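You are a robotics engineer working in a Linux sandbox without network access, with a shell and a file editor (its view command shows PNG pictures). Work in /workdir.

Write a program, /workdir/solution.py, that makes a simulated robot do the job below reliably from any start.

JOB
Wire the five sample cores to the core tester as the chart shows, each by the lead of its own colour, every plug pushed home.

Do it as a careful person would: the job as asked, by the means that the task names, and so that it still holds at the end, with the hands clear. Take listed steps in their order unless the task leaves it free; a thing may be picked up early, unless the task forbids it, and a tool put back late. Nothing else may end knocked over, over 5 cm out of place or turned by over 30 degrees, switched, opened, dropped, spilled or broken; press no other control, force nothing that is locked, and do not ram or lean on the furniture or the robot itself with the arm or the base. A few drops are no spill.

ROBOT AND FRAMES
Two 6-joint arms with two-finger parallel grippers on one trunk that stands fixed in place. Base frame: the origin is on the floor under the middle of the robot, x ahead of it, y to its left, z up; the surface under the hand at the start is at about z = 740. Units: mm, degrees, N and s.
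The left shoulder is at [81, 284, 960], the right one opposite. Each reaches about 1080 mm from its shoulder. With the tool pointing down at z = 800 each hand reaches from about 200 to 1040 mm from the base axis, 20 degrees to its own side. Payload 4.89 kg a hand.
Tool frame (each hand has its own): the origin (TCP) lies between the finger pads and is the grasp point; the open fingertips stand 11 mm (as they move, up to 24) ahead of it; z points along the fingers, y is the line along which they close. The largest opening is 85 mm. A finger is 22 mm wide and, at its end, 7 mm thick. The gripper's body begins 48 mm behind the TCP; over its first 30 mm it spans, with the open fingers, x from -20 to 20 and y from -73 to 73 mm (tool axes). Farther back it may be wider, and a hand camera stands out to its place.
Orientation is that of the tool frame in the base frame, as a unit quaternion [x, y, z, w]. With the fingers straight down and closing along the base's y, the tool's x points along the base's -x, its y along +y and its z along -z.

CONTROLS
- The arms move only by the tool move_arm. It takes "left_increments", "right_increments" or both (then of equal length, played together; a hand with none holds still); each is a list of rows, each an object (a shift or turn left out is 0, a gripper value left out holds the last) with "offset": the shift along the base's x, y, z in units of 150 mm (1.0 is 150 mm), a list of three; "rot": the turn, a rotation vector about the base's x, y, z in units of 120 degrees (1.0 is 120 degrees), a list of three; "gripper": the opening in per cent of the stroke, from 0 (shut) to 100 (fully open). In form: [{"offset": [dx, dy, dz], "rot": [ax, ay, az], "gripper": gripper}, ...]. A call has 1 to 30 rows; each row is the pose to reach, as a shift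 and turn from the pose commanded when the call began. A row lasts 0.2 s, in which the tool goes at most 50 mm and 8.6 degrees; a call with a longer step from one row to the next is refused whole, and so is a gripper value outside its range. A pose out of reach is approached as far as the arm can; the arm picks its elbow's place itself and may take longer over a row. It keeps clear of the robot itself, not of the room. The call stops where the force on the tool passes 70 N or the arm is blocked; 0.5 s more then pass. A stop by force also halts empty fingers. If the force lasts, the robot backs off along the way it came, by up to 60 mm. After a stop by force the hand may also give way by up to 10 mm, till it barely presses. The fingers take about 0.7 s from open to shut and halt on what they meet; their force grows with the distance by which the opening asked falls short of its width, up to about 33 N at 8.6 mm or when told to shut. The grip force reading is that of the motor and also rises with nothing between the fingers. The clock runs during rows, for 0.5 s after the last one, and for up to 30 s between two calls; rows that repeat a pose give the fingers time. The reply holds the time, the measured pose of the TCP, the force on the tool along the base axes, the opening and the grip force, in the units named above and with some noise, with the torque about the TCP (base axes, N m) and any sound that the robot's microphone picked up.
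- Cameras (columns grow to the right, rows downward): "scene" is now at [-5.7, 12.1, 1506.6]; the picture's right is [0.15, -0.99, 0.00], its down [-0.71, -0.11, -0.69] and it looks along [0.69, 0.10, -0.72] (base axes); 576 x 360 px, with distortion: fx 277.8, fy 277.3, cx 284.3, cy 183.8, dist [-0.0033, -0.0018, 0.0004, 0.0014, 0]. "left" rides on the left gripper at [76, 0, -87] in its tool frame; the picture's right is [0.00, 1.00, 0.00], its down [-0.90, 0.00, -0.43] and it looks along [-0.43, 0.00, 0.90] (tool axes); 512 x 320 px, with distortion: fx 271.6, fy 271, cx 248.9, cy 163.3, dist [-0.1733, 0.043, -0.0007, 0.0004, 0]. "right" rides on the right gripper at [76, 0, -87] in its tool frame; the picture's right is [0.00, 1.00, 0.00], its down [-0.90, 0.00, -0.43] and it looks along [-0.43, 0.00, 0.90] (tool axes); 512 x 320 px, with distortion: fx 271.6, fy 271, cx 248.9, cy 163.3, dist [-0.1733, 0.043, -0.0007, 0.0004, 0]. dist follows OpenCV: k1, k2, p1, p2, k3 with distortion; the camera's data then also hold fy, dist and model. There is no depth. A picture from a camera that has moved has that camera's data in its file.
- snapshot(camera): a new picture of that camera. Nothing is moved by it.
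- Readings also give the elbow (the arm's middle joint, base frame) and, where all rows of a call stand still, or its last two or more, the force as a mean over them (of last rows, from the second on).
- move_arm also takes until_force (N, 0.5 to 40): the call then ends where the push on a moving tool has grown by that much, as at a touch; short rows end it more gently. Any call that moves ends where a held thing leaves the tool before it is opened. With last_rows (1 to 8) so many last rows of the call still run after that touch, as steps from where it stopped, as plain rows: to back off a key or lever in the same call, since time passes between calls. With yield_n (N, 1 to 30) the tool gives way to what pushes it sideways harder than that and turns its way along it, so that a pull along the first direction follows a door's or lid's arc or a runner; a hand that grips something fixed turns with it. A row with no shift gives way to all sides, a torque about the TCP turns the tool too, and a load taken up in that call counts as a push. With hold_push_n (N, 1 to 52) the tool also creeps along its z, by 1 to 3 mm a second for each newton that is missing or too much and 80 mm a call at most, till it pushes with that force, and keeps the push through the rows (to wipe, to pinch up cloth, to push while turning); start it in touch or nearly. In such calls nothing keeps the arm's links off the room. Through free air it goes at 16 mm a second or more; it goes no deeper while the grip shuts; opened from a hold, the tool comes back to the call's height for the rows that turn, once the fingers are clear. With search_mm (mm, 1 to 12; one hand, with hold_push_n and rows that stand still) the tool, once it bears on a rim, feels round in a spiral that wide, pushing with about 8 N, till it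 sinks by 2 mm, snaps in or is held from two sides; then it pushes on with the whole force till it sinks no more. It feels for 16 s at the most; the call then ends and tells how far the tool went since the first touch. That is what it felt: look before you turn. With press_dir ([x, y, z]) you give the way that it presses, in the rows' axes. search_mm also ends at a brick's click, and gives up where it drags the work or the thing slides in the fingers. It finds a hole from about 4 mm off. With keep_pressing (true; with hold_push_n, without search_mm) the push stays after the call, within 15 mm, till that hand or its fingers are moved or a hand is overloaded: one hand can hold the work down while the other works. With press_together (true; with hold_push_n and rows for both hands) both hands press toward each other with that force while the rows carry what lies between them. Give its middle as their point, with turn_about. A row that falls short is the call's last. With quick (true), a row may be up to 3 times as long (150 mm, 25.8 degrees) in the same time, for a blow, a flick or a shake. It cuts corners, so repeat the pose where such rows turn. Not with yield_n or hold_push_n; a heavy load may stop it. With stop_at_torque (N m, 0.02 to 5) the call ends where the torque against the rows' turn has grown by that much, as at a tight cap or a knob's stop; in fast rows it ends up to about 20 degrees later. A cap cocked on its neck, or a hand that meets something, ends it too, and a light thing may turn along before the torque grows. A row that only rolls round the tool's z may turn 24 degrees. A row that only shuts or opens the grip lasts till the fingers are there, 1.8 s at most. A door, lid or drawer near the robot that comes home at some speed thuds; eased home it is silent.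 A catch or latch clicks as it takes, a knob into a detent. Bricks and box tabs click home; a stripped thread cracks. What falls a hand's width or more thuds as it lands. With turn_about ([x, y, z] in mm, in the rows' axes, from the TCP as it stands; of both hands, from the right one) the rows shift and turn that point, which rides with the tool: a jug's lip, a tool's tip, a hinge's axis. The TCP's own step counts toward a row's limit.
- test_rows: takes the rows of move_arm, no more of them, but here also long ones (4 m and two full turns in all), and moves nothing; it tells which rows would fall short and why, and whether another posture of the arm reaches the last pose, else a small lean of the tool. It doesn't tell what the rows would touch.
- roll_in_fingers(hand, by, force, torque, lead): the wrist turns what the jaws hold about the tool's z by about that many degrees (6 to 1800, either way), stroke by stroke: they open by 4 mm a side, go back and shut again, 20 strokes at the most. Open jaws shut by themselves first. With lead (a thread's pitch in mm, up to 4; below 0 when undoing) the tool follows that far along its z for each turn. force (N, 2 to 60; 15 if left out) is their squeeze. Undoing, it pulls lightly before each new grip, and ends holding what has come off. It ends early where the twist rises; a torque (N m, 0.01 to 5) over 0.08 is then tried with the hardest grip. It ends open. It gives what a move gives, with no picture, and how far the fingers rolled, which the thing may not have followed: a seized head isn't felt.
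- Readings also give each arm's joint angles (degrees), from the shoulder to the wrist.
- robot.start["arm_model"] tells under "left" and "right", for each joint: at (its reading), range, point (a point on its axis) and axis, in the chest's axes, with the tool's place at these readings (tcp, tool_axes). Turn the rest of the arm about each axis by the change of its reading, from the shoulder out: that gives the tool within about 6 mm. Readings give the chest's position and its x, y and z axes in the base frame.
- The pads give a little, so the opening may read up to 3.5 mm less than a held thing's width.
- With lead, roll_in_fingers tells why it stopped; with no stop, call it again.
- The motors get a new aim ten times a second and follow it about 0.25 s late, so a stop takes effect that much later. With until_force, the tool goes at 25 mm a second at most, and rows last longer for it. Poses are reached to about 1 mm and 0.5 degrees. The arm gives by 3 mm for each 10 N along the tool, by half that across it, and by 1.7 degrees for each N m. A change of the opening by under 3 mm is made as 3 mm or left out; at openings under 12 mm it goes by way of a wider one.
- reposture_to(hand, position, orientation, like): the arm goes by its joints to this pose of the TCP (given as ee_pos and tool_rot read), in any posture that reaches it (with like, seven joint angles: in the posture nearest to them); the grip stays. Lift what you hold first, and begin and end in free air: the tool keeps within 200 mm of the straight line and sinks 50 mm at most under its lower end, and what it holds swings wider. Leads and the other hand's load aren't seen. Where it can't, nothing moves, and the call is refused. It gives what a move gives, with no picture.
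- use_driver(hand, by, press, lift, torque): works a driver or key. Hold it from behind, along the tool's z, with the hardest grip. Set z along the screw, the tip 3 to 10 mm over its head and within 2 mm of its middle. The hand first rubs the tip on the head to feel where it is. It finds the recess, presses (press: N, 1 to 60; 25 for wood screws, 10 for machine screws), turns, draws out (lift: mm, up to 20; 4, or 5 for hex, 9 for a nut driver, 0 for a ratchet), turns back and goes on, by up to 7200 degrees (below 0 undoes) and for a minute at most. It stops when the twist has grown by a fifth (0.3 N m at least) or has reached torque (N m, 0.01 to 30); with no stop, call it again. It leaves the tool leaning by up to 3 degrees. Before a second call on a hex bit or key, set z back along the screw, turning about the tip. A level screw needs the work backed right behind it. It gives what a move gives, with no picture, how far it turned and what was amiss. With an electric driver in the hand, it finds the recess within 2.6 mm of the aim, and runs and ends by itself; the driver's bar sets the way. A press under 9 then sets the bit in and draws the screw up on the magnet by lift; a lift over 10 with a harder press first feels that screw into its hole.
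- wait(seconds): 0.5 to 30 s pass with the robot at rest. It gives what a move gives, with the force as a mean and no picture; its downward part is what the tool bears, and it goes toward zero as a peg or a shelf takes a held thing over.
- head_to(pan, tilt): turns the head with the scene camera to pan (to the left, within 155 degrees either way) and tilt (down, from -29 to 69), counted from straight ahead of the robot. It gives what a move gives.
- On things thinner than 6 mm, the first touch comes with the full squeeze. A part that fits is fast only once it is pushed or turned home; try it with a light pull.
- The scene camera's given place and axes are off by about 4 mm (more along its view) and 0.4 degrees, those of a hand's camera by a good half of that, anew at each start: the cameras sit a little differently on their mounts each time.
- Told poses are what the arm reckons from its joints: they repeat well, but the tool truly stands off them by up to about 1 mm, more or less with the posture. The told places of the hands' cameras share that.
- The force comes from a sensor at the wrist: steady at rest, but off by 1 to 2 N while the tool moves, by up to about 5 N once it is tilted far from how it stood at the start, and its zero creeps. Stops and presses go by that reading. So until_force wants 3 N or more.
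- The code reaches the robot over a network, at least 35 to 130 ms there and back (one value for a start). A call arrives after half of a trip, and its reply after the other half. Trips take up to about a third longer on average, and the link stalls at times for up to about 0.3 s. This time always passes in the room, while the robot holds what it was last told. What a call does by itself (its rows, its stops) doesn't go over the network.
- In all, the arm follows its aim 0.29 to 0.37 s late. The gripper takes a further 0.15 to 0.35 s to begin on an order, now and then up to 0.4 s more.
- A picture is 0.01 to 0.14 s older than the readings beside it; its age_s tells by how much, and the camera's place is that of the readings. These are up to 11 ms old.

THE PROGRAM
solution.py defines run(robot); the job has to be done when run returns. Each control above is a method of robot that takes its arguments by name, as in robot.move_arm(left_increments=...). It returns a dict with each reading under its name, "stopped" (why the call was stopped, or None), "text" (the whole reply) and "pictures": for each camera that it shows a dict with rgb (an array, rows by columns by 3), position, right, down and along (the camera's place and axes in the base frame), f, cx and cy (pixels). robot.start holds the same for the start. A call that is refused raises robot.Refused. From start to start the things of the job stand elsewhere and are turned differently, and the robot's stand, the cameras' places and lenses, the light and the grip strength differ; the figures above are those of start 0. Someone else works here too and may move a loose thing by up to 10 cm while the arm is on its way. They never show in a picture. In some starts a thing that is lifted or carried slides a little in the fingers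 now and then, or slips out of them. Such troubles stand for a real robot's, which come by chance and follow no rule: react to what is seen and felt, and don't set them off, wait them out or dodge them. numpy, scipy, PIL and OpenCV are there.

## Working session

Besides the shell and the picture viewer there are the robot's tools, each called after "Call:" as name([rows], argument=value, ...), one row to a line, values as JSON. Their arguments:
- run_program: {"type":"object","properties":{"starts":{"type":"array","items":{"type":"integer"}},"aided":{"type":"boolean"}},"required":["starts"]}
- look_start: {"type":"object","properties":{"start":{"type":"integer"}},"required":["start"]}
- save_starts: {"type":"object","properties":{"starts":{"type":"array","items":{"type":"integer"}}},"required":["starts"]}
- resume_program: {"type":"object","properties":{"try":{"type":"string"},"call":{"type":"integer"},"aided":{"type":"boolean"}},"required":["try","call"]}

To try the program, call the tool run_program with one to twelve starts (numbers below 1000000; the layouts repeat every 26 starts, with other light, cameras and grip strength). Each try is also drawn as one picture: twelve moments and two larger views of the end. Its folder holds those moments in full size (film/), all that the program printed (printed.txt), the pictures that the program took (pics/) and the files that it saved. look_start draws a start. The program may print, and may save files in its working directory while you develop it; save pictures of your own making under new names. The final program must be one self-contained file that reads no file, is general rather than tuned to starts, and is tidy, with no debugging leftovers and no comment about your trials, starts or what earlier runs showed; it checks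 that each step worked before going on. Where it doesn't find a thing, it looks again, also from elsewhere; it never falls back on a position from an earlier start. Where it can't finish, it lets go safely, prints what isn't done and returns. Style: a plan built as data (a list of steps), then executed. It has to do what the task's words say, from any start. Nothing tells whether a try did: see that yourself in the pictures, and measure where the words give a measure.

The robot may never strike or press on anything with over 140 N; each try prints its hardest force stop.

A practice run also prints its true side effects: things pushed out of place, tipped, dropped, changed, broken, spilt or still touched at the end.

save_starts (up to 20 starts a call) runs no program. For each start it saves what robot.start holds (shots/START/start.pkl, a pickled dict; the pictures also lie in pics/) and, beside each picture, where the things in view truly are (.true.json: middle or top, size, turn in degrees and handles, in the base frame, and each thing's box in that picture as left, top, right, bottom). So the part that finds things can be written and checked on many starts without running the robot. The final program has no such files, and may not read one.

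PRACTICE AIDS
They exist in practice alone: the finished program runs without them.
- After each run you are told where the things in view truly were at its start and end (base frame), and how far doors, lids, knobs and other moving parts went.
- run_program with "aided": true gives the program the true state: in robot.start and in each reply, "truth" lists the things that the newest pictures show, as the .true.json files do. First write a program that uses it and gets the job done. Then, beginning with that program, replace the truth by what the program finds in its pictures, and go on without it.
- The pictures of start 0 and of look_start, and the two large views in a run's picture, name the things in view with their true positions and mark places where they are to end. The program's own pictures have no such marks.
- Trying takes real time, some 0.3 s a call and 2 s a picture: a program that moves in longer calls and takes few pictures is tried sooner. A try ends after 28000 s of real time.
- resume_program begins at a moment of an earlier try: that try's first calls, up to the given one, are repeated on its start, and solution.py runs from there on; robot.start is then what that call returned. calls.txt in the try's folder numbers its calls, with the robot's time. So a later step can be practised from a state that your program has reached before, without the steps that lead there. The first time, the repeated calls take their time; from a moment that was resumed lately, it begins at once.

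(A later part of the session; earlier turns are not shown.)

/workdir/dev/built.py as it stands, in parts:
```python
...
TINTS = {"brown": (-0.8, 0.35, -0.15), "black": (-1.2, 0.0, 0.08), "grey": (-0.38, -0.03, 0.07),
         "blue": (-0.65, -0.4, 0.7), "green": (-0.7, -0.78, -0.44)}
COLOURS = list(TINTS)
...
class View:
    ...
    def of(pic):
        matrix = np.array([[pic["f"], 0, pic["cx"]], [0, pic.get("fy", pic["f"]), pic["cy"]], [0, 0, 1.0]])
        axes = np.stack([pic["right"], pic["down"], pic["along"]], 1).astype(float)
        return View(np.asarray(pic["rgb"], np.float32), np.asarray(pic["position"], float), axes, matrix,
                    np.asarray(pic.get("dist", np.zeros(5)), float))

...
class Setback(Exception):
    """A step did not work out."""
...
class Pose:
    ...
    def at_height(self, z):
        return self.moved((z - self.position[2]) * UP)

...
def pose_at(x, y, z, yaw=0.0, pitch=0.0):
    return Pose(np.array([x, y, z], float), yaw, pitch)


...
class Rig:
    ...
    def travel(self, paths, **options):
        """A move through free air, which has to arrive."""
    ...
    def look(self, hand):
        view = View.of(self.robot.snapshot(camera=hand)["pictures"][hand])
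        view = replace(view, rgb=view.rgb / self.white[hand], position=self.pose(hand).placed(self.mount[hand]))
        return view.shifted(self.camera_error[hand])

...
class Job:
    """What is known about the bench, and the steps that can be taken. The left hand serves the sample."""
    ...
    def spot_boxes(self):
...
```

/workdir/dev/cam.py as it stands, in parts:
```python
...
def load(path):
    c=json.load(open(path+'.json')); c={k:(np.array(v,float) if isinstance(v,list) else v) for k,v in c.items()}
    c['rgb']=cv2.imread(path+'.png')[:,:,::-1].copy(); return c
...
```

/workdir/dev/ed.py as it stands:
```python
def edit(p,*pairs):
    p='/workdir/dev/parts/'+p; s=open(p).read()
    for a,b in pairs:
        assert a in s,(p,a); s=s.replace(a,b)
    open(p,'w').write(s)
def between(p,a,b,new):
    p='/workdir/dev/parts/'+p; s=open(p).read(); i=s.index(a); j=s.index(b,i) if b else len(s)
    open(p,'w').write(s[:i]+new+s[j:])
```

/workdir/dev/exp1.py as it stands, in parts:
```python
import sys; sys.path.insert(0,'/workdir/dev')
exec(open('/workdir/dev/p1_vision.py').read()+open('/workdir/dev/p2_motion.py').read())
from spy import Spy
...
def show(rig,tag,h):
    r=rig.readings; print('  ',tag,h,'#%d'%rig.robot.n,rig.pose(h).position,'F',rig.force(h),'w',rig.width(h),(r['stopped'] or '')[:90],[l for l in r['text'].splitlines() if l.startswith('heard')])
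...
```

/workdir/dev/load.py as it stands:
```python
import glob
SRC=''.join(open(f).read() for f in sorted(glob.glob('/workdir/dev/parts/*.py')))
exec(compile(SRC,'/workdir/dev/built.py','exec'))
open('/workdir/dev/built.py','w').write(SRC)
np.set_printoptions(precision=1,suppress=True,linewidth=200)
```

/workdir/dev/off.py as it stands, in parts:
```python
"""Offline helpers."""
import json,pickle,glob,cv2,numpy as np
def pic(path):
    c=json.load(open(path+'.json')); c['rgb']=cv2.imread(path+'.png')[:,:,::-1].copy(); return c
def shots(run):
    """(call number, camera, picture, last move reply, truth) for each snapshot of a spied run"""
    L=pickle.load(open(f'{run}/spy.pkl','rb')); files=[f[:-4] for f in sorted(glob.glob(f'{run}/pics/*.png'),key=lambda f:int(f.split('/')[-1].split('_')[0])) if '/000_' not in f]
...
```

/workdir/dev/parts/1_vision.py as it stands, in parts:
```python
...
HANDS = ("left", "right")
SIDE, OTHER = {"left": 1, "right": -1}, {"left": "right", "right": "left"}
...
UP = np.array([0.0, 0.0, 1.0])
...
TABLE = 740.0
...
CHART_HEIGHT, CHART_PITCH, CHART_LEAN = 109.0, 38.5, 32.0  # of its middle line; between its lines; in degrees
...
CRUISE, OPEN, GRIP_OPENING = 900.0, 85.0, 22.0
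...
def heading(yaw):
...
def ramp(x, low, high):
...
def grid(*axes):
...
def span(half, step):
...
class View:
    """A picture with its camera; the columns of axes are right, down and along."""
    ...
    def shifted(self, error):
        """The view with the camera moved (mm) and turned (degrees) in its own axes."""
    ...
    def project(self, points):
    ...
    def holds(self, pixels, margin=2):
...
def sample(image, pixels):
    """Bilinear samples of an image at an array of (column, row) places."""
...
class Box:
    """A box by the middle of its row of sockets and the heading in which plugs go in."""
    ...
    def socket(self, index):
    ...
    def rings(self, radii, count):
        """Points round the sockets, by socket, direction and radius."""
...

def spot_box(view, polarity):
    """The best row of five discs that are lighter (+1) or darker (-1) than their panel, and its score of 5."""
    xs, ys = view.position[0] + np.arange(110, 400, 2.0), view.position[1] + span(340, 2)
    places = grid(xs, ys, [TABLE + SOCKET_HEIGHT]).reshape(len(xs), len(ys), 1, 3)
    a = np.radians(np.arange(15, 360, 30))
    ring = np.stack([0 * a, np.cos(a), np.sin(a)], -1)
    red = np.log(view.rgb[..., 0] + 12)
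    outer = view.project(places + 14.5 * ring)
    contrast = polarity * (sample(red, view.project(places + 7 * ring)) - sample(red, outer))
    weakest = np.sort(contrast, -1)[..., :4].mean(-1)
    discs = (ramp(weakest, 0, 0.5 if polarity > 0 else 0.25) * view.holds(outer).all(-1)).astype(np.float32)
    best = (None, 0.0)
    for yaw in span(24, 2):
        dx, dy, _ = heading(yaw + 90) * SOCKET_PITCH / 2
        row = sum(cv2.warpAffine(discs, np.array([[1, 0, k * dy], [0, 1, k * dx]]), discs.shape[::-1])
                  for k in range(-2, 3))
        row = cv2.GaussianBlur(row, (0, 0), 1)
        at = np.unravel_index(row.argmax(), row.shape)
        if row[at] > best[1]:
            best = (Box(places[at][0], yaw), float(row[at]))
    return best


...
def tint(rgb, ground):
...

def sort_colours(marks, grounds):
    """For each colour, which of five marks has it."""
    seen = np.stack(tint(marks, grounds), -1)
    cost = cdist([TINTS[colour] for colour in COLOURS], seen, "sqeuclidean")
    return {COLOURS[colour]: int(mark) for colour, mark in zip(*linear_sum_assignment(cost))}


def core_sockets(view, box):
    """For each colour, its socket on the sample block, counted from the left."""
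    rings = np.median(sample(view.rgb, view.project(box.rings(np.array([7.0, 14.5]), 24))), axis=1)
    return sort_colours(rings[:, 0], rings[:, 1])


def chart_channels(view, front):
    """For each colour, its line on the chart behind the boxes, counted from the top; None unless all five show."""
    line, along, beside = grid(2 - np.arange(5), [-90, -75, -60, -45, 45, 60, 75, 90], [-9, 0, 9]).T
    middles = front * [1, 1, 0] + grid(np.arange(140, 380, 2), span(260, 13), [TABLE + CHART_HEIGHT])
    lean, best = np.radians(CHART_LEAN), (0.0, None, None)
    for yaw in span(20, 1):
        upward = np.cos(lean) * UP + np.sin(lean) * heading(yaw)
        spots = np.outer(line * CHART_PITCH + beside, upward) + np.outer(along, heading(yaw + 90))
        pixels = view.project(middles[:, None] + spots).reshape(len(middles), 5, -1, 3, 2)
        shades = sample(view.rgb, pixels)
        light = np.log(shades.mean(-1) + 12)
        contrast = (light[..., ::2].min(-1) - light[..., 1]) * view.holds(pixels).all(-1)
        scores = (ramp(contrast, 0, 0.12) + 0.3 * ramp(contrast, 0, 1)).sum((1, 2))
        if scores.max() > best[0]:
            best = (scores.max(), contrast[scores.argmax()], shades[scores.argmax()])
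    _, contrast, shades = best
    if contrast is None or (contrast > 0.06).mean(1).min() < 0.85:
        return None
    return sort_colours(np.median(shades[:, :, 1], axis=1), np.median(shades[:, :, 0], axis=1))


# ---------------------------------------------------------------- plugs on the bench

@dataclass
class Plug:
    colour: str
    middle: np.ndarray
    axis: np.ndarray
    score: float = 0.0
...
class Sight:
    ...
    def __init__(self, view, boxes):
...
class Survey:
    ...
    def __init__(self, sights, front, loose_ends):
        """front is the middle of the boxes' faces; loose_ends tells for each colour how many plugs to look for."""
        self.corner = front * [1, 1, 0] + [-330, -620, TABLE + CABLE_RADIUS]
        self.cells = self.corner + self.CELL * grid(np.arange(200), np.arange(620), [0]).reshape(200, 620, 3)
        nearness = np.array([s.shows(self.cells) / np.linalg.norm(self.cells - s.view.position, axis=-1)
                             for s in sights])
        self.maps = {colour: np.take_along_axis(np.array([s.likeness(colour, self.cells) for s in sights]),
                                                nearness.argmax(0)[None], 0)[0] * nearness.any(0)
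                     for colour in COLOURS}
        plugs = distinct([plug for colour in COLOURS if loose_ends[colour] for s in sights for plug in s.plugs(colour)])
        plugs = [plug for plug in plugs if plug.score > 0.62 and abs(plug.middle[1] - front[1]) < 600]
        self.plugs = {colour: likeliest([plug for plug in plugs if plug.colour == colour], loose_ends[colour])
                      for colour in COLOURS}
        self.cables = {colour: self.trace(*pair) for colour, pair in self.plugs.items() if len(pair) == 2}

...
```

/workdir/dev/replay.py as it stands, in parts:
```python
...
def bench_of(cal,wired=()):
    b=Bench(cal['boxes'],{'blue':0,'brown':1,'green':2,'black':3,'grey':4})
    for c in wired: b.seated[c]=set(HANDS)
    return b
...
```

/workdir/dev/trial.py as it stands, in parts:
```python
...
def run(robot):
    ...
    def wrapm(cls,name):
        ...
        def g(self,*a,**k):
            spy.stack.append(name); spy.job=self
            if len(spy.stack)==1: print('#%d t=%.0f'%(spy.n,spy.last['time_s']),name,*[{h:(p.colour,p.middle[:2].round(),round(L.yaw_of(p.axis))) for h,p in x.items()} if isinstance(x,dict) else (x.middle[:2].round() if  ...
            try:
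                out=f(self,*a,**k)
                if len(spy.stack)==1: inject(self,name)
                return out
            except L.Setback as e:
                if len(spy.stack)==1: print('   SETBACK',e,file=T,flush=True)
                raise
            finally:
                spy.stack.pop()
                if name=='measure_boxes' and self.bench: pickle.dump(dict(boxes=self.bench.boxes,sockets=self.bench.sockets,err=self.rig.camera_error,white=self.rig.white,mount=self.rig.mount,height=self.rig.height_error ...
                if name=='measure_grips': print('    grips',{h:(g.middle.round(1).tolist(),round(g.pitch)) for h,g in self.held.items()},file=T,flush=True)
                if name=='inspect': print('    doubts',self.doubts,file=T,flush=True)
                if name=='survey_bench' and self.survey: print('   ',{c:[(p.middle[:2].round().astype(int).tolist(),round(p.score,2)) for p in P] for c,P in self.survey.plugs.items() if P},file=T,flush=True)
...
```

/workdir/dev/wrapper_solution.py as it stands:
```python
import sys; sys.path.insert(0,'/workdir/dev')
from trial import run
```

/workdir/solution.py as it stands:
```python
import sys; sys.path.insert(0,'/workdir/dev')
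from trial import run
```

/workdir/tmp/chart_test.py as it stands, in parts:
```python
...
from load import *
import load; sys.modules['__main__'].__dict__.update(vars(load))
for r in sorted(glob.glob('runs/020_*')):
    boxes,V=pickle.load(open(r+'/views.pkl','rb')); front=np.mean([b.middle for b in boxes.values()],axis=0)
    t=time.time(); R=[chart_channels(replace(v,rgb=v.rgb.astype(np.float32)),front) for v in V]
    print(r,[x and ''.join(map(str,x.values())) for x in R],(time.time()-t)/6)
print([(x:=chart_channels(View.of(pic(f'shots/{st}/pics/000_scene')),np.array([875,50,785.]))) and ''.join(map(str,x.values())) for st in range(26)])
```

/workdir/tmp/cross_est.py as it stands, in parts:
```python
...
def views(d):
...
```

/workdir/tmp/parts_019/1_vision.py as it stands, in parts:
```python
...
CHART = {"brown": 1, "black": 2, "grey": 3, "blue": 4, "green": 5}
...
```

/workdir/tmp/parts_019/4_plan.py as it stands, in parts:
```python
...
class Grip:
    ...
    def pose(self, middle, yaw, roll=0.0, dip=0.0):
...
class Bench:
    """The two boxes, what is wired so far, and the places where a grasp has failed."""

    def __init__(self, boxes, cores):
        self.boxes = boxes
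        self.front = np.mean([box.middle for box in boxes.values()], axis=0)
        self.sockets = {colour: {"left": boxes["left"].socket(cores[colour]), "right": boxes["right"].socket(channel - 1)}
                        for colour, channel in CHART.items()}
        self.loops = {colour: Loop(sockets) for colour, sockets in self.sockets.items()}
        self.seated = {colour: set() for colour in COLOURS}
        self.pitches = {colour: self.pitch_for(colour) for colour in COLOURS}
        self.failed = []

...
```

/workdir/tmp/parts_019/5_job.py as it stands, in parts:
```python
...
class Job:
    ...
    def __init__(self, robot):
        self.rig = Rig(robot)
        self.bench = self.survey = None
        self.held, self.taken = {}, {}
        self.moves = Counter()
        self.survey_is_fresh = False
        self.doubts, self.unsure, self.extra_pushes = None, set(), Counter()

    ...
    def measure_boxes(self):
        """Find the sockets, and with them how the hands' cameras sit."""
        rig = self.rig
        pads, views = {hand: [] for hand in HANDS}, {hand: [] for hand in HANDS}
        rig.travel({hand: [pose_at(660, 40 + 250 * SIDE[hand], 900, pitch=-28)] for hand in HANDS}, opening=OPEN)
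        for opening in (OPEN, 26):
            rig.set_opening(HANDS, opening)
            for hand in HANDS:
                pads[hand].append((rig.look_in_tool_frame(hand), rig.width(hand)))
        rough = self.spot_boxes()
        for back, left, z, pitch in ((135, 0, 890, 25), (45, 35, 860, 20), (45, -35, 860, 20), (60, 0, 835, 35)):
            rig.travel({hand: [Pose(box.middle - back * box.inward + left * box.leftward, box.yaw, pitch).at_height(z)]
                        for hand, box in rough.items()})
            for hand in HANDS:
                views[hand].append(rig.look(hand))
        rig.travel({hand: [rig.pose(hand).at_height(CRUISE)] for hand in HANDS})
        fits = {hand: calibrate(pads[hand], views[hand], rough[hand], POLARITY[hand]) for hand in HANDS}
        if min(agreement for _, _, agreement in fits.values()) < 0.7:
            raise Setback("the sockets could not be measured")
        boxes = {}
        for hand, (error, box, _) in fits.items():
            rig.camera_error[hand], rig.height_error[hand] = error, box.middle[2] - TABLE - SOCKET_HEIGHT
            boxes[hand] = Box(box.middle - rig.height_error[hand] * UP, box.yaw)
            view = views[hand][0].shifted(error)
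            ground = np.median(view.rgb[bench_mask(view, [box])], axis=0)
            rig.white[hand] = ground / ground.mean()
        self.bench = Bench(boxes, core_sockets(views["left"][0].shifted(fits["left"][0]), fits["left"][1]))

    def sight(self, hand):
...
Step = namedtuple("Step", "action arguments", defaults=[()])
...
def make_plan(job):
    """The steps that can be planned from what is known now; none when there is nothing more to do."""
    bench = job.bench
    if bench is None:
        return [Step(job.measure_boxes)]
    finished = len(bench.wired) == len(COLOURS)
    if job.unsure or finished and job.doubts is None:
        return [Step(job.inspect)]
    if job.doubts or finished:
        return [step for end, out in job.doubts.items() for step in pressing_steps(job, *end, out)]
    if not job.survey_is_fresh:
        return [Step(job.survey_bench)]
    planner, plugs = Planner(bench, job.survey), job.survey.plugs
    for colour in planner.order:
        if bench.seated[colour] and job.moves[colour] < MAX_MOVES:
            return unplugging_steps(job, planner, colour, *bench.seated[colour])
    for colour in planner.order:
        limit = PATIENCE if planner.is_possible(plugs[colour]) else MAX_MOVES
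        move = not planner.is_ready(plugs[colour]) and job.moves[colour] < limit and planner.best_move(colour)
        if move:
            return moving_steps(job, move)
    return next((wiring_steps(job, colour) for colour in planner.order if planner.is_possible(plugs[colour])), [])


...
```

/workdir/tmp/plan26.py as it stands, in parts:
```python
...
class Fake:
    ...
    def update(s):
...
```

```bash
cd /workdir; cat > tmp/chart_dbg.py <<'E'
import sys,pickle,glob,time; sys.path.insert(0,'dev')
from off import pic
from load import *
import load; sys.modules['__main__'].__dict__.update(vars(load))
np.set_printoptions(precision=2)
f0=load.sort_colours
def sc(m,g):
    out=f0(m,g); seen=np.stack(tint(m,g),-1); T=np.array([TINTS[c] for c in COLOURS]); S=seen[[out[c] for c in COLOURS]]
    k=(S*T).sum()/(T*T).sum()
    print('   ',''.join(map(str,out.values())),'k %.2f'%k,'res',np.linalg.norm(S/k-T,axis=1),'ground',np.ptp(np.stack(tint(g,g.mean(0)),-1),axis=0), (S/k).round(2).tolist() if '-v' in sys.argv else '')
    return out
load.sort_colours=sc
for r in sorted(glob.glob('runs/020_*')):
    boxes,V=pickle.load(open(r+'/views.pkl','rb')); front=np.mean([b.middle for b in boxes.values()],axis=0)
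    for v in V: chart_channels(replace(v,rgb=v.rgb.astype(np.float32)),front)
print('scene')
for st in (0,1,2,3,13,25): chart_channels(View.of(pic(f'shots/{st}/pics/000_scene')),np.array([875,50,785.]))
E
python tmp/chart_dbg.py -v | sed 's/\([0-9]\.[0-9][0-9]\)[0-9]*/\1/g'
```

```text
    01234 k 0.86 res [0.15 0.2  0.12 0.24 0.88] ground [0.44 0.24 0.89] [[-0.85, 0.21, -0.1], [-1.39, -0.01, 0.03], [-0.5, -0.04, 0.05], [-0.89, -0.38, 0.69], [-0.74, -0.73, 0.44]]
    13042 k 0.61 res [0.73 0.8  0.2  1.41 0.88] ground [0.78 0.27 1.46] [[-1.43, 0.01, -0.0], [-1.01, -0.35, 0.77], [-0.47, 0.12, -0.04], [-0.01, -0.8, 1.89], [-0.71, -0.06, 0.07]]
    01234 k 1.05 res [0.12 0.07 0.04 0.14 0.12] ground [0.37 0.06 0.07] [[-0.88, 0.27, -0.14], [-1.19, -0.01, 0.02], [-0.42, -0.04, 0.05], [-0.75, -0.36, 0.61], [-0.78, -0.68, -0.44]]
    01234 k 0.81 res [0.24 0.19 0.15 0.24 0.21] ground [0.41 0.02 0.04] [[-0.66, 0.16, -0.08], [-1.35, -0.0, -0.03], [-0.53, -0.04, 0.06], [-0.87, -0.31, 0.64], [-0.76, -0.58, -0.45]]
    21034 k 0.65 res [0.47 0.1  0.18 0.44 0.2 ] ground [0.31 0.08 0.15] [[-0.64, -0.03, 0.07], [-1.22, -0.0, -0.02], [-0.39, 0.11, -0.05], [-1.08, -0.41, 0.81], [-0.79, -0.69, -0.28]]
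    01234 k 0.82 res [0.13 0.27 0.14 0.24 0.33] ground [0.34 0.03 0.02] [[-0.89, 0.26, -0.11], [-1.46, 0.03, -0.01], [-0.52, -0.02, 0.04], [-0.77, -0.24, 0.57], [-0.66, -0.46, -0.37]]
    01234 k 0.66 res [0.24 0.18 0.21 0.3  0.27] ground [0.07 0.01 0.03] [[-0.66, 0.18, -0.07], [-1.37, -0.01, 0.02], [-0.59, -0.04, 0.07], [-0.93, -0.3, 0.64], [-0.75, -0.53, -0.37]]
    01234 k 0.76 res [0.5  0.27 0.17 0.39 0.29] ground [0.07 0.01 0.09] [[-0.37, 0.12, -0.05], [-1.46, 0.0, 0.02], [-0.55, -0.04, 0.06], [-1.04, -0.43, 0.73], [-0.74, -0.56, -0.27]]
    01234 k 0.44 res [0.25 0.46 0.49 0.36 0.61] ground [0.11 0.06 0.09] [[-0.65, 0.18, -0.06], [-1.65, -0.01, 0.01], [-0.87, -0.05, 0.1], [-0.98, -0.26, 0.69], [-0.43, -0.3, -0.18]]
    01234 k 0.83 res [0.15 0.18 0.09 0.24 0.26] ground [0.1  0.   0.02] [[-0.92, 0.26, -0.12], [-1.37, -0.01, 0.01], [-0.47, -0.04, 0.06], [-0.78, -0.24, 0.56], [-0.72, -0.53, -0.36]]
scene
    01234 k 0.61 res [0.33 0.28 0.26 0.55 0.51] ground [0.09 0.04 0.08] [[-1.09, 0.22, -0.12], [-1.4, 0.1, -0.09], [-0.63, 0.02, 0.0], [-0.97, -0.09, 0.36], [-0.8, -0.28, -0.39]]
    01243 k 0.53 res [0.49 0.57 0.19 0.55 1.05] ground [0.49 0.25 1.1 ] [[-1.28, 0.28, -0.22], [-1.67, 0.17, -0.18], [-0.53, 0.04, -0.03], [-0.16, -0.25, 0.91], [-0.94, -0.01, 0.24]]
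    01234 k 0.33 res [0.46 0.31 0.27 0.55 0.66] ground [0.12 0.08 0.1 ] [[-1.2, 0.12, -0.07], [-1.5, 0.05, 0.01], [-0.64, -0.01, 0.02], [-0.91, -0.1, 0.32], [-0.87, -0.2, -0.18]]
    01234 k 0.46 res [0.38 0.24 0.24 0.54 0.56] ground [0.14 0.07 0.23] [[-1.12, 0.15, -0.1], [-1.41, 0.02, -0.02], [-0.61, -0.01, 0.01], [-0.95, -0.1, 0.37], [-0.81, -0.48, 0.02]]
    01243 k 0.54 res [0.27 0.44 0.29 0.57 1.17] ground [0.56 0.2  1.03] [[-1.04, 0.23, -0.12], [-1.57, 0.16, -0.1], [-0.66, 0.02, -0.01], [-0.15, -0.49, 0.96], [-1.17, -0.1, 0.39]]
    01243 k 0.60 res [0.39 0.43 0.26 0.23 1.16] ground [0.31 0.11 0.64] [[-1.16, 0.21, -0.15], [-1.59, 0.07, -0.09], [-0.62, 0.0, -0.01], [-0.55, -0.45, 0.5], [-1.14, -0.1, 0.4]]
```

```bash
cd /workdir; python - <<'E'
import sys; sys.path.insert(0,'dev')
from ed import *
between('1_vision.py','def sort_colours(','def core_sockets(','''def sort_colours(marks, grounds):
    """For each colour, which of five marks has it; and whether every mark looks more like its colour than another."""
    seen, known = np.stack(tint(marks, grounds), -1), np.array([TINTS[colour] for colour in COLOURS])
    cost = cdist(known, seen * np.linalg.norm(known) / np.linalg.norm(seen), "sqeuclidean")
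    order = linear_sum_assignment(cost)[1]
    return tuple(order.tolist()), (cost.argmin(0)[order] == np.arange(5)).all()


''')
edit('1_vision.py',
('''    return sort_colours(rings[:, 0], rings[:, 1])
''','''    return sort_colours(rings[:, 0], rings[:, 1])[0]
'''),
('''    if contrast is None or (contrast > 0.06).mean(1).min() < 0.85:
        return None
    return sort_colours(np.median(shades[:, :, 1], axis=1), np.median(shades[:, :, 0], axis=1))
''','''    if contrast is None or (contrast > 0.06).mean(1).min() < 0.85:
        return None
    paper, lines, _ = np.median(shades, axis=1).transpose(1, 0, 2)
    order, clear = sort_colours(lines, paper)
    return order if clear and np.ptp(tint(paper, paper.mean(0))[1:], axis=1).max() < 0.25 else None
'''),
('None unless all five show."""','None if it is unclear."""'))
edit('4_plan.py',
('''    def __init__(self, boxes, cores):
        self.boxes = boxes
        self.front = np.mean([box.middle for box in boxes.values()], axis=0)
        self.sockets = {colour: {"left": boxes["left"].socket(cores[colour]), "right": boxes["right"].socket(channel - 1)}
                        for colour, channel in CHART.items()}
''','''    def __init__(self, boxes, cores, channels):
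        self.boxes, self.front = boxes, front_of(boxes)
        self.sockets = {colour: {"left": boxes["left"].socket(core), "right": boxes["right"].socket(channel)}
                        for colour, core, channel in zip(COLOURS, cores, channels)}
'''))
edit('1_vision.py',('''def spot_box(view, polarity):''','''def front_of(boxes):
    """The middle of the boxes' faces."""
    return np.mean([box.middle for box in boxes.values()], axis=0)


def spot_box(view, polarity):'''),
('''        """front is the middle of the boxes' faces; loose_ends tells for each colour how many plugs to look for."""''','''        """loose_ends tells for each colour how many plugs to look for."""'''))
edit('5_job.py',
('''        self.bench = self.survey = None
''','''        self.boxes = self.cores = self.bench = self.survey = None
'''),
('''        boxes = {}
        for hand, (error, box, _) in fits.items():''','''        self.boxes = {}
        for hand, (error, box, _) in fits.items():'''),
('''            boxes[hand] = Box(box.middle''','''            self.boxes[hand] = Box(box.middle'''),
('''        self.bench = Bench(boxes, core_sockets(views["left"][0].shifted(fits["left"][0]), fits["left"][1]))
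''','''        self.cores = core_sockets(views["left"][0].shifted(fits["left"][0]), fits["left"][1])

    def read_chart(self):
        """Look at the chart over the boxes until the readings agree."""
        rig, front, votes = self.rig, front_of(self.boxes), Counter()
        for ahead, left, z, pitch in ((35, 0, 1090, 37), (20, -110, 1110, 34), (20, 110, 1110, 34), (0, 0, 1130, 28)):
            poses = {hand: pose_at(front[0] + ahead, front[1] + left + 115 * SIDE[hand], z, pitch=pitch) for hand in HANDS}
            rig.travel({hand: [rig.pose(hand).at_height(z), pose] for hand, pose in poses.items()}, opening=OPEN)
            votes.update(filter(None, (chart_channels(rig.look(hand), front) for hand in HANDS)))
            for channels, count in votes.most_common(1):
                if count >= 2 + 2 * (votes.total() - count):
                    self.bench = Bench(self.boxes, self.cores, channels)
                    print("The chart shows", ", ".join(f"{c} to {n + 1}" for c, n in zip(COLOURS, channels)) + ".")
                    return
        raise Setback("the chart could not be read")
'''),
('''    if bench is None:
        return [Step(job.measure_boxes)]
''','''    if bench is None:
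        return [Step(job.read_chart)] if job.boxes else [Step(job.measure_boxes), Step(job.read_chart)]
'''))
s=open('dev/replay.py').read().replace("{'blue':0,'brown':1,'green':2,'black':3,'grey':4})","(1,3,4,0,2),range(5))"); open('dev/replay.py','w').write(s)
s=open('dev/trial.py').read().replace("name=='measure_boxes' and self.bench","name=='read_chart' and self.bench"); open('dev/trial.py','w').write(s)
E
sed -i 's/x.values()/x/' tmp/chart_test.py; python tmp/chart_test.py; python --version; grep -n "Bench(" tmp/plan26.py
```

```text
runs/020_start11 [None, None, None, None, '01234', '01234'] 2.3014084100723267
runs/020_start20 [None, None, None, None, None, '01234'] 2.277523914972941
runs/020_start23 [None, '01234', None, None, None, '01234'] 2.360978285471598
[None, None, None, None, None, None, None, None, None, None, None, None, None, None, None, None, None, None, None, None, None, None, None, None, None, None]
Python 3.13.15
23:    bench=Bench({'left':Box(np.array([874.5,ys,785]),0),'right':Box(np.array([874.5,ys-269,785]),0)},{c:i for i,c in enumerate(STACK)})
```

```bash
cd /workdir; python - <<'E'
import sys; sys.path.insert(0,'dev')
from ed import *
between('1_vision.py','def chart_channels(','# ---------------------------------------------------------------- plugs on the bench','''def chart_channels(view, front):
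    """For each colour, its row on the chart behind the boxes, counted from the top; None if it is unclear.

    A row is a coloured disc with a line that leads straight to the channel of the row's number.
    """
    on_line, on_disc = [-90, -70, -50, 50, 70, 90], [113, 129]
    row, along, beside = grid(2 - np.arange(5), on_line + on_disc, [-9, 0, 9]).T
    middles = front * [1, 1, 0] + grid(np.arange(140, 380, 2), span(260, 6), [TABLE + CHART_HEIGHT])
    lean, best = np.radians(CHART_LEAN), (-1.0,)
    for yaw in span(20, 2):
        upward = np.cos(lean) * UP + np.sin(lean) * heading(yaw)
        spots = np.outer(row * CHART_PITCH + beside, upward) + np.outer(along, heading(yaw + 90))
        pixels = view.project(middles[:, None] + spots).reshape(len(middles), 5, -1, 3, 2)
        shades = sample(view.rgb, pixels)
        lines, discs = np.split(np.log(shades.mean(-1) + 12), [len(on_line)], axis=2)
        contrast = np.concatenate([lines[..., ::2].min(-1) - lines[..., 1], lines[:, :, -1:, 0] - discs.max(-1)], -1)
        contrast *= view.holds(pixels).all(-1)
        scores = (ramp(contrast, 0, 0.12) + 0.3 * ramp(contrast, 0, 1)).sum((1, 2))
        if scores.max() > best[0]:
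            best = (scores.max(), contrast[scores.argmax()], shades[scores.argmax()])
    _, contrast, shades = best
    paper = np.median(shades[:, :len(on_line), 0], axis=1)
    order, clear = sort_colours(np.median(shades[:, len(on_line):], axis=(1, 2)), paper)
    uncovered = (contrast > 0.05).mean(1).min() > 0.8 and np.ptp(tint(paper, paper.mean(0))[1:], axis=1).max() < 0.25
    return order if clear and uncovered else None


''')
E
python tmp/chart_test.py; sed -i 's/{c:i for i,c in enumerate(STACK)})/[STACK.index(c) for c in COLOURS],range(5))/' tmp/plan26.py
cat > dev/exp_chart.py <<'E'
import sys,pickle; sys.path.insert(0,'/workdir/dev')
from load import *
def run(robot):
    job=Job(robot); rig=job.rig; boxes=job.spot_boxes(); out=[]
    front=front_of(boxes)
    for ahead, left, z, pitch in ((35, 0, 1090, 37), (20, -110, 1110, 34), (20, 110, 1110, 34), (0, 0, 1130, 28)):
        poses = {hand: pose_at(front[0] + ahead, front[1] + left + 115 * SIDE[hand], z, pitch=pitch) for hand in HANDS}
        rig.travel({hand: [rig.pose(hand).at_height(z), pose] for hand, pose in poses.items()}, opening=OPEN)
        out+=[rig.look(h) for h in HANDS]
    pickle.dump((boxes,[replace(v,rgb=v.rgb.astype(np.uint8)) for v in out]),open('views.pkl','wb'))
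    rig.travel({hand: [pose_at(900,front[1]+200*SIDE[hand],1130,pitch=80)] for hand in HANDS}); robot.head_to(pan=0,tilt=-25)
    for c in ('left','right','scene'): robot.snapshot(camera=c)
E
printf "import sys; sys.path.insert(0,'/workdir/dev')\nfrom exp_chart import run\n" > solution.py
```

```text
runs/020_start11 [None, None, None, None, None, '01234'] 3.0302899281183877
runs/020_start20 [None, '01234', None, None, None, '01234'] 2.989672819773356
runs/020_start23 ['01234', '01234', '01234', None, None, '01234'] 3.1824363470077515
['01234', None, '01234', None, None, None, None, '01234', None, '01234', None, None, None, None, '01234', None, None, None, '01234', '01234', None, None, '01234', None, '01234', None]
```

Call:
run_program(starts=[1042,1048,1051,1052,1043,1049,1050,1057,1059,1060,1064,1044], aided=true)

```text
start 1042: the program ran to its end; ended at 18 s after 20 calls; force stops 0; side effects: none; picture: runs/021_start1042/film.png
truly, at the start (base frame, mm): grey test lead middle [631.0, 107.0, 742.0]; test plug middle [652.0, 364.0, 746.0], turned 118.0 degrees; test plug middle [609.0, -150.0, 746.0], turned -2.0 degrees; green test lead middle [672.0, 148.0, 743.0]; test plug middle [697.0, 404.0, 746.0], turned -5.0 degrees; test plug middle [645.0, -109.0, 746.0], turned 174.0 degrees; brown test lead middle [694.0, 76.0, 743.0]; test plug middle [725.0, 332.0, 746.0], turned -7.0 degrees; test plug middle [660.0, -180.0, 746.0], turned 172.0 degrees; blue test lead middle [852.0, 139.0, 742.0]; test plug middle [860.0, 396.0, 746.0], turned 121.0 degrees; test plug middle [844.0, -119.0, 746.0], turned 1.0 degrees; black test lead middle [767.0, 102.0, 743.0]; test plug middle [820.0, 355.0, 746.0], turned -12.0 degrees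; test plug middle [712.0, -150.0, 746.0], turned 167.0 degrees
truly, at the end (base frame, mm): test chart middle [1161.0, 176.0, 873.0], turned -97.0 degrees

start 1048: the program ran to its end; ended at 21 s after 20 calls; force stops 0; side effects: none; picture: runs/021_start1048/film.png
truly, at the start (base frame, mm): grey test lead middle [636.0, -172.0, 742.0]; test plug middle [651.0, 85.0, 746.0], turned 119.0 degrees; test plug middle [621.0, -430.0, 746.0], turned -1.0 degrees; green test lead middle [706.0, 50.0, 743.0]; test plug middle [699.0, 308.0, 746.0], turned 3.0 degrees; test plug middle [715.0, -207.0, 746.0], turned -179.0 degrees; brown test lead middle [708.0, -105.0, 743.0]; test plug middle [731.0, 151.0, 746.0], turned -4.0 degrees; test plug middle [686.0, -361.0, 746.0], turned 175.0 degrees; blue test lead middle [758.0, -13.0, 742.0]; test plug middle [751.0, 245.0, 746.0], turned 18.0 degrees; test plug middle [764.0, -271.0, 746.0], turned 5.0 degrees; black test lead middle [800.0, -83.0, 743.0]; test plug middle [825.0, 174.0, 746.0], turned -5.0 degrees; test plug middle [772.0, -340.0, 746.0], turned 174.0 degrees
truly, at the end (base frame, mm): test chart middle [1143.0, -144.0, 873.0], turned -80.0 degrees

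start 1051: the program ran to its end; ended at 19 s after 20 calls; force stops 0; side effects: none; picture: runs/021_start1051/film.png
truly, at the start (base frame, mm): grey test lead middle [644.0, 14.0, 742.0]; test plug middle [639.0, 272.0, 746.0], turned 124.0 degrees; test plug middle [650.0, -244.0, 746.0], turned 4.0 degrees; green test lead middle [705.0, 82.0, 743.0]; test plug middle [698.0, 340.0, 746.0], turned 2.0 degrees; test plug middle [709.0, -176.0, 746.0], turned -179.0 degrees; brown test lead middle [743.0, -31.0, 743.0]; test plug middle [743.0, 227.0, 746.0], turned 0.0 degrees; test plug middle [741.0, -289.0, 746.0], turned 179.0 degrees; blue test lead middle [844.0, 176.0, 742.0]; test plug middle [859.0, 434.0, 746.0], turned 52.0 degrees; test plug middle [830.0, -81.0, 746.0], turned 0.0 degrees; black test lead middle [813.0, 52.0, 743.0]; test plug middle [841.0, 308.0, 746.0], turned -6.0 degrees; test plug middle [783.0, -205.0, 746.0], turned 173.0 degrees
truly, at the end (base frame, mm): test chart middle [1106.0, -75.0, 873.0], turned -93.0 degrees

start 1052: the program ran to its end; ended at 20 s after 20 calls; force stops 0; side effects: none; picture: runs/021_start1052/film.png
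truly, at the start (base frame, mm): grey test lead middle [777.0, 253.0, 743.0]; test plug middle [767.0, 508.0, 746.0], turned -173.0 degrees; test plug middle [837.0, 12.0, 746.0], turned 28.0 degrees; green test lead middle [691.0, 158.0, 743.0]; test plug middle [675.0, 415.0, 746.0], turned 4.0 degrees; test plug middle [704.0, -100.0, 746.0], turned -177.0 degrees; brown test lead middle [751.0, 47.0, 744.0]; test plug middle [714.0, 301.0, 746.0], turned 12.0 degrees; test plug middle [774.0, -209.0, 746.0], turned -176.0 degrees; blue test lead middle [742.0, 129.0, 744.0]; test plug middle [720.0, 386.0, 746.0], turned 5.0 degrees; test plug middle [753.0, -129.0, 747.0], turned -154.0 degrees; black test lead middle [770.0, 12.0, 743.0]; test plug middle [830.0, 263.0, 746.0], turned 160.0 degrees; test plug middle [732.0, -243.0, 746.0], turned -6.0 degrees
truly, at the end (base frame, mm): test chart middle [1108.0, 102.0, 873.0], turned -96.0 degrees

start 1043: the program ran to its end; ended at 20 s after 20 calls; force stops 0; side effects: none; picture: runs/021_start1043/film.png
truly, at the start (base frame, mm): grey test lead middle [795.0, 5.0, 742.0]; test plug middle [862.0, 253.0, 746.0], turned 158.0 degrees; test plug middle [731.0, -244.0, 746.0], turned -13.0 degrees; green test lead middle [630.0, 110.0, 743.0]; test plug middle [610.0, 367.0, 746.0], turned 5.0 degrees; test plug middle [647.0, -147.0, 746.0], turned -177.0 degrees; brown test lead middle [740.0, 205.0, 743.0]; test plug middle [747.0, 463.0, 746.0], turned -1.0 degrees; test plug middle [731.0, -53.0, 746.0], turned 178.0 degrees; blue test lead middle [756.0, 115.0, 743.0]; test plug middle [768.0, 373.0, 746.0], turned -2.0 degrees; test plug middle [743.0,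 -142.0, 746.0], turned 177.0 degrees; black test lead middle [786.0, 50.0, 743.0]; test plug middle [802.0, 307.0, 746.0], turned -4.0 degrees; test plug middle [778.0, -206.0, 746.0], turned 170.0 degrees
truly, at the end (base frame, mm): test chart middle [1152.0, 37.0, 873.0], turned -81.0 degrees

start 1049: the program ran to its end; ended at 18 s after 20 calls; force stops 0; side effects: none; picture: runs/021_start1049/film.png
truly, at the start (base frame, mm): grey test lead middle [648.0, -195.0, 742.0]; test plug middle [633.0, 63.0, 746.0], turned 58.0 degrees; test plug middle [663.0, -452.0, 746.0], turned 6.0 degrees; green test lead middle [661.0, -3.0, 743.0]; test plug middle [629.0, 252.0, 746.0], turned 7.0 degrees; test plug middle [691.0, -260.0, 746.0], turned -174.0 degrees; brown test lead middle [799.0, -158.0, 743.0]; test plug middle [736.0, 92.0, 746.0], turned 13.0 degrees; test plug middle [859.0, -409.0, 746.0], turned -167.0 degrees; blue test lead middle [829.0, 56.0, 743.0]; test plug middle [820.0, 314.0, 746.0], turned -177.0 degrees; test plug middle [839.0, -202.0, 746.0], turned 3.0 degrees; black test lead middle [797.0, -64.0, 744.0]; test plug middle [809.0, 190.0, 746.0], turned 6.0 degrees; test plug middle [765.0, -319.0, 746.0], turned 175.0 degrees
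truly, at the end (base frame, mm): test chart middle [1125.0, -17.0, 873.0], turned -80.0 degrees

start 1050: the program ran to its end; ended at 20 s after 20 calls; force stops 0; side effects: none; picture: runs/021_start1050/film.png
truly, at the start (base frame, mm): grey test lead middle [655.0, -41.0, 743.0]; test plug middle [598.0, 201.0, 746.0], turned 33.0 degrees; test plug middle [650.0, -297.0, 746.0], turned 176.0 degrees; green test lead middle [653.0, 66.0, 743.0]; test plug middle [695.0, 320.0, 746.0], turned -7.0 degrees; test plug middle [610.0, -189.0, 746.0], turned 170.0 degrees; brown test lead middle [761.0, -27.0, 743.0]; test plug middle [726.0, 228.0, 747.0], turned -156.0 degrees; test plug middle [779.0, -285.0, 746.0], turned 3.0 degrees; blue test lead middle [727.0, 70.0, 742.0]; test plug middle [768.0, 324.0, 746.0], turned 143.0 degrees; test plug middle [701.0, -186.0, 746.0], turned -5.0 degrees; black test lead middle [844.0, 85.0, 743.0]; test plug middle [846.0, 343.0, 746.0], turned 0.0 degrees; test plug middle [839.0, -173.0, 746.0], turned 179.0 degrees
truly, at the end (base frame, mm): test chart middle [1114.0, 7.0, 873.0], turned -97.0 degrees

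start 1057: the program ran to its end; ended at 17 s after 20 calls; force stops 0; side effects: none; picture: runs/021_start1057/film.png
truly, at the start (base frame, mm): grey test lead middle [669.0, 137.0, 743.0]; test plug middle [670.0, 391.0, 746.0], turned 5.0 degrees; test plug middle [667.0, -114.0, 746.0], turned -167.0 degrees; green test lead middle [708.0, 121.0, 743.0]; test plug middle [705.0, 379.0, 746.0], turned 1.0 degrees; test plug middle [709.0, -137.0, 746.0], turned 180.0 degrees; brown test lead middle [684.0, 12.0, 744.0]; test plug middle [635.0, 263.0, 746.0], turned 8.0 degrees; test plug middle [700.0, -244.0, 746.0], turned -178.0 degrees; blue test lead middle [821.0, 167.0, 743.0]; test plug middle [859.0, 416.0, 746.0], turned -1.0 degrees; test plug middle [821.0, -73.0, 747.0], turned -143.0 degrees; black test lead middle [795.0, -46.0, 743.0]; test plug middle [796.0, 201.0, 747.0], turned -148.0 degrees; test plug middle [768.0, -297.0, 747.0], turned 4.0 degrees
truly, at the end (base frame, mm): test chart middle [1118.0, 103.0, 873.0], turned -84.0 degrees

start 1059: the program ran to its end; ended at 17 s after 20 calls; force stops 0; side effects: none; picture: runs/021_start1059/film.png
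truly, at the start (base frame, mm): grey test lead middle [625.0, -14.0, 742.0]; test plug middle [605.0, 243.0, 746.0], turned 127.0 degrees; test plug middle [645.0, -271.0, 746.0], turned 7.0 degrees; green test lead middle [824.0, 196.0, 743.0]; test plug middle [808.0, 453.0, 746.0], turned 4.0 degrees; test plug middle [837.0, -62.0, 746.0], turned -177.0 degrees; brown test lead middle [780.0, -39.0, 743.0]; test plug middle [742.0, 216.0, 746.0], turned 9.0 degrees; test plug middle [817.0, -294.0, 746.0], turned -172.0 degrees; blue test lead middle [687.0, 23.0, 742.0]; test plug middle [645.0, 278.0, 746.0], turned 132.0 degrees; test plug middle [728.0, -231.0, 746.0], turned 12.0 degrees; black test lead middle [806.0, 69.0, 743.0]; test plug middle [801.0, 327.0, 746.0], turned 1.0 degrees; test plug middle [808.0, -189.0, 746.0], turned -180.0 degrees
truly, at the end (base frame, mm): test chart middle [1160.0, 111.0, 873.0], turned -92.0 degrees

start 1060: the program ran to its end; ended at 19 s after 20 calls; force stops 0; side effects: none; picture: runs/021_start1060/film.png
truly, at the start (base frame, mm): grey test lead middle [623.0, -99.0, 742.0]; test plug middle [637.0, 158.0, 746.0], turned 119.0 degrees; test plug middle [609.0, -357.0, 746.0], turned -1.0 degrees; green test lead middle [702.0, 56.0, 743.0]; test plug middle [703.0, 314.0, 746.0], turned 0.0 degrees; test plug middle [700.0, -202.0, 746.0], turned 179.0 degrees; brown test lead middle [825.0, -74.0, 744.0]; test plug middle [753.0, 173.0, 746.0], turned 11.0 degrees; test plug middle [869.0, -327.0, 746.0], turned -169.0 degrees; blue test lead middle [834.0, 131.0, 743.0]; test plug middle [857.0, 384.0, 746.0], turned 3.0 degrees; test plug middle [777.0, -120.0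, 746.0], turned 169.0 degrees; black test lead middle [751.0, -68.0, 744.0]; test plug middle [819.0, 172.0, 746.0], turned -8.0 degrees; test plug middle [770.0, -303.0, 746.0], turned -150.0 degrees
truly, at the end (base frame, mm): test chart middle [1122.0, -94.0, 873.0], turned -99.0 degrees

start 1064: the program ran to its end; ended at 18 s after 20 calls; force stops 0; side effects: none; picture: runs/021_start1064/film.png
truly, at the start (base frame, mm): grey test lead middle [667.0, -95.0, 743.0]; test plug middle [616.0, 158.0, 746.0], turned 4.0 degrees; test plug middle [729.0, -345.0, 746.0], turned -169.0 degrees; green test lead middle [689.0, 14.0, 743.0]; test plug middle [704.0, 270.0, 746.0], turned -4.0 degrees; test plug middle [664.0, -242.0, 746.0], turned 179.0 degrees; brown test lead middle [738.0, 36.0, 743.0]; test plug middle [747.0, 294.0, 746.0], turned -2.0 degrees; test plug middle [727.0, -222.0, 746.0], turned 177.0 degrees; blue test lead middle [781.0, 80.0, 742.0]; test plug middle [783.0, 338.0, 746.0], turned 122.0 degrees; test plug middle [779.0, -178.0, 746.0], turned 2.0 degrees; black test lead middle [831.0, 26.0, 743.0]; test plug middle [834.0, 284.0, 746.0], turned 0.0 degrees; test plug middle [826.0, -232.0, 746.0], turned 179.0 degrees
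truly, at the end (base frame, mm): test chart middle [1169.0, 32.0, 873.0], turned -90.0 degrees

start 1044: the program ran to its end; ended at 18 s after 20 calls; force stops 0; side effects: none; picture: runs/021_start1044/film.png
truly, at the start (base frame, mm): grey test lead middle [632.0, 26.0, 742.0]; test plug middle [617.0, 283.0, 746.0], turned 14.0 degrees; test plug middle [648.0, -232.0, 746.0], turned 11.0 degrees; green test lead middle [662.0, 148.0, 743.0]; test plug middle [695.0, 403.0, 746.0], turned -7.0 degrees; test plug middle [627.0, -108.0, 747.0], turned 177.0 degrees; brown test lead middle [745.0, 25.0, 743.0]; test plug middle [748.0, 282.0, 746.0], turned 180.0 degrees; test plug middle [749.0, -233.0, 746.0], turned -1.0 degrees; blue test lead middle [799.0, 190.0, 742.0]; test plug middle [763.0, 445.0, 746.0], turned 20.0 degrees; test plug middle [834.0, -66.0, 746.0], turned 20.0 degrees; black test lead middle [753.0, -22.0, 744.0]; test plug middle [828.0, 225.0, 747.0], turned 163.0 degrees; test plug middle [696.0, -273.0, 746.0], turned -13.0 degrees
truly, at the end (base frame, mm): test chart middle [1136.0, 84.0, 873.0], turned -99.0 degrees
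```

```bash
cd /workdir; cp dev/wrapper_solution.py solution.py; cat > tmp/chart_test.py <<'E'
import sys,pickle,glob,time; sys.path.insert(0,'dev')
from load import *
import load; sys.modules['__main__'].__dict__.update(vars(load))
from multiprocessing import Pool
def one(r):
    boxes,V=pickle.load(open(r+'/views.pkl','rb')); front=front_of(boxes)
    R=[chart_channels(replace(v,rgb=v.rgb.astype(np.float32)),front) for v in V]
    return r,[x and ''.join(map(str,x)) for x in R]
with Pool(2) as p:
    for x in p.map(one,sorted(glob.glob('runs/021_*'))): print(*x)
ims=[]
for r in sorted(glob.glob('runs/021_*')):
    boxes,V=pickle.load(open(r+'/views.pkl','rb')); ims+=[cv2.resize(v.rgb[::-1,::-1,::-1],None,fx=.5,fy=.5,interpolation=cv2.INTER_AREA) for v in V[:2]]
cv2.imwrite('tmp/chart.png',np.vstack([np.hstack(ims[i:i+6]) for i in range(0,24,6)]))
E
OMP_NUM_THREADS=1 python tmp/chart_test.py
```

```text
Traceback (most recent call last):
  File "/workdir/tmp/chart_test.py", line 10, in <module>
    for x in p.map(one,sorted(glob.glob('runs/021_*'))): print(*x)
             ~~~~~^^^^^^^^^^^^^^^^^^^^^^^^^^^^^^^^^^^^^
_pickle.PicklingError: Can't pickle <function one at 0x7fe9fd3d1580>: attribute lookup one on load failed
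```

View /workdir/tmp/chart.png

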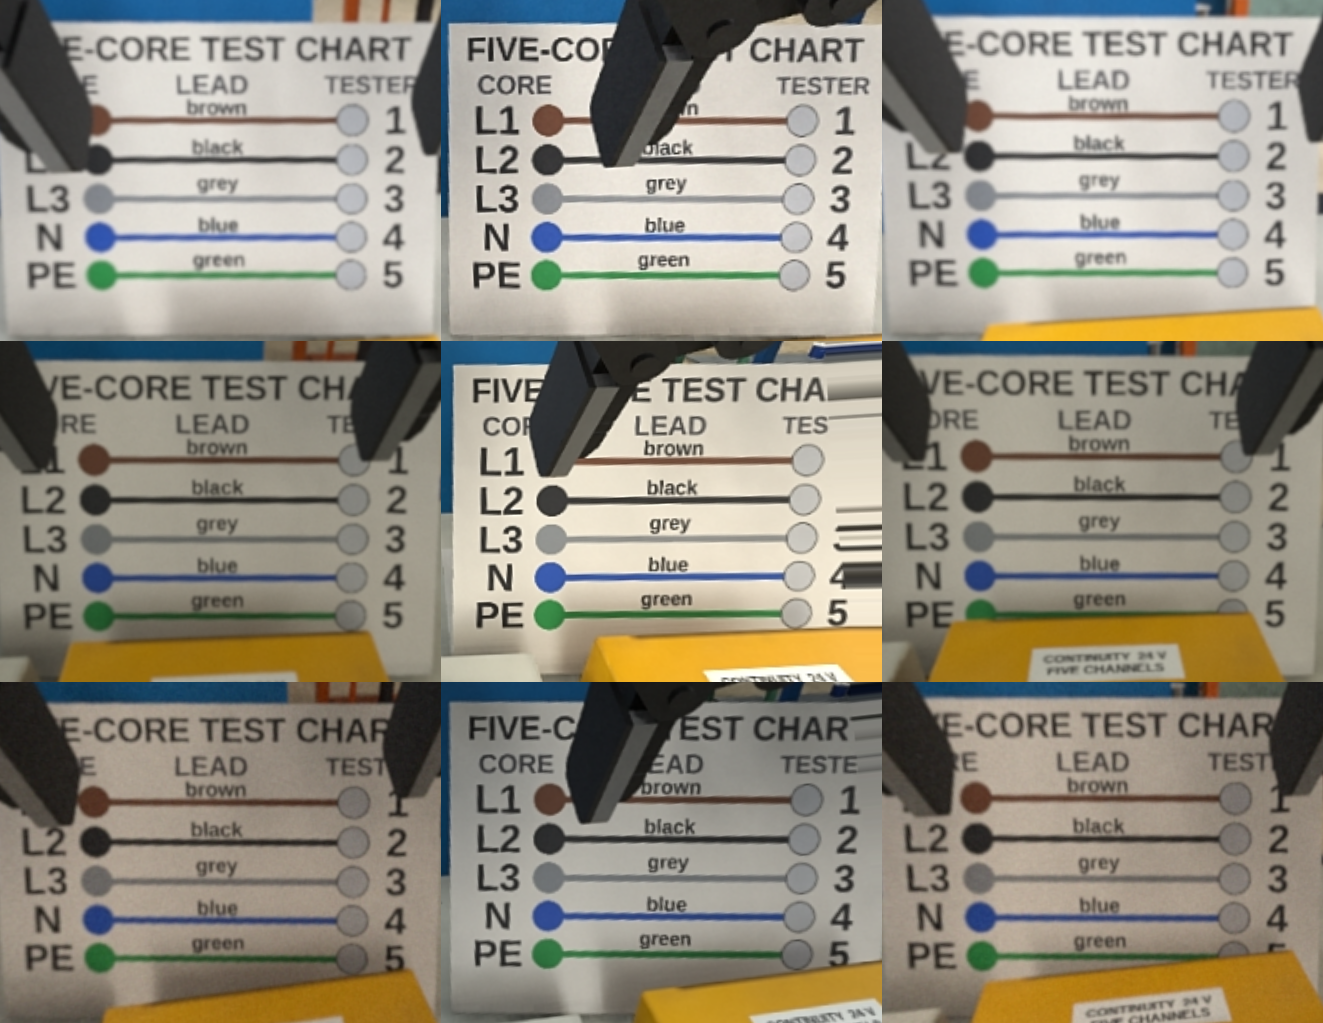

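```bash
cd /workdir; sed -i '/^import load; sys.modules/d' tmp/chart_test.py; OMP_NUM_THREADS=1 python tmp/chart_test.py
```

```text
runs/021_start1042 ['01234', '01234', '01234', '01234', '01234', '01234', '01234', '01234']
runs/021_start1043 ['01234', '01234', '01234', '01234', '01234', '01234', '01234', '01234']
runs/021_start1044 ['01234', '01234', '01234', '01234', '01234', '01234', '01234', '01234']
runs/021_start1048 ['01234', '01234', '01234', '01234', '01234', '01234', '01234', '01234']
runs/021_start1049 ['01234', '01234', '01234', '01234', '01234', '01234', '01234', '01234']
runs/021_start1050 ['01234', '01234', '01234', '01234', '01234', '01234', '01234', '01234']
runs/021_start1051 ['01234', '01234', '01234', '01234', None, '01234', '01234', '01234']
runs/021_start1052 ['01234', '01234', '01234', '01234', '01234', '01234', '01234', '01234']
runs/021_start1057 ['01234', '01234', '01234', '01234', '01234', '01234', '01234', '01234']
runs/021_start1059 ['01234', '01234', '01234', '01234', '01234', '01234', '01234', '01234']
runs/021_start1060 ['01234', '01234', '01234', '01234', '01234', '01234', '01234', '01234']
runs/021_start1064 ['01234', '01234', '01234', '01234', '01234', '01234', '01234', '01234']
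```

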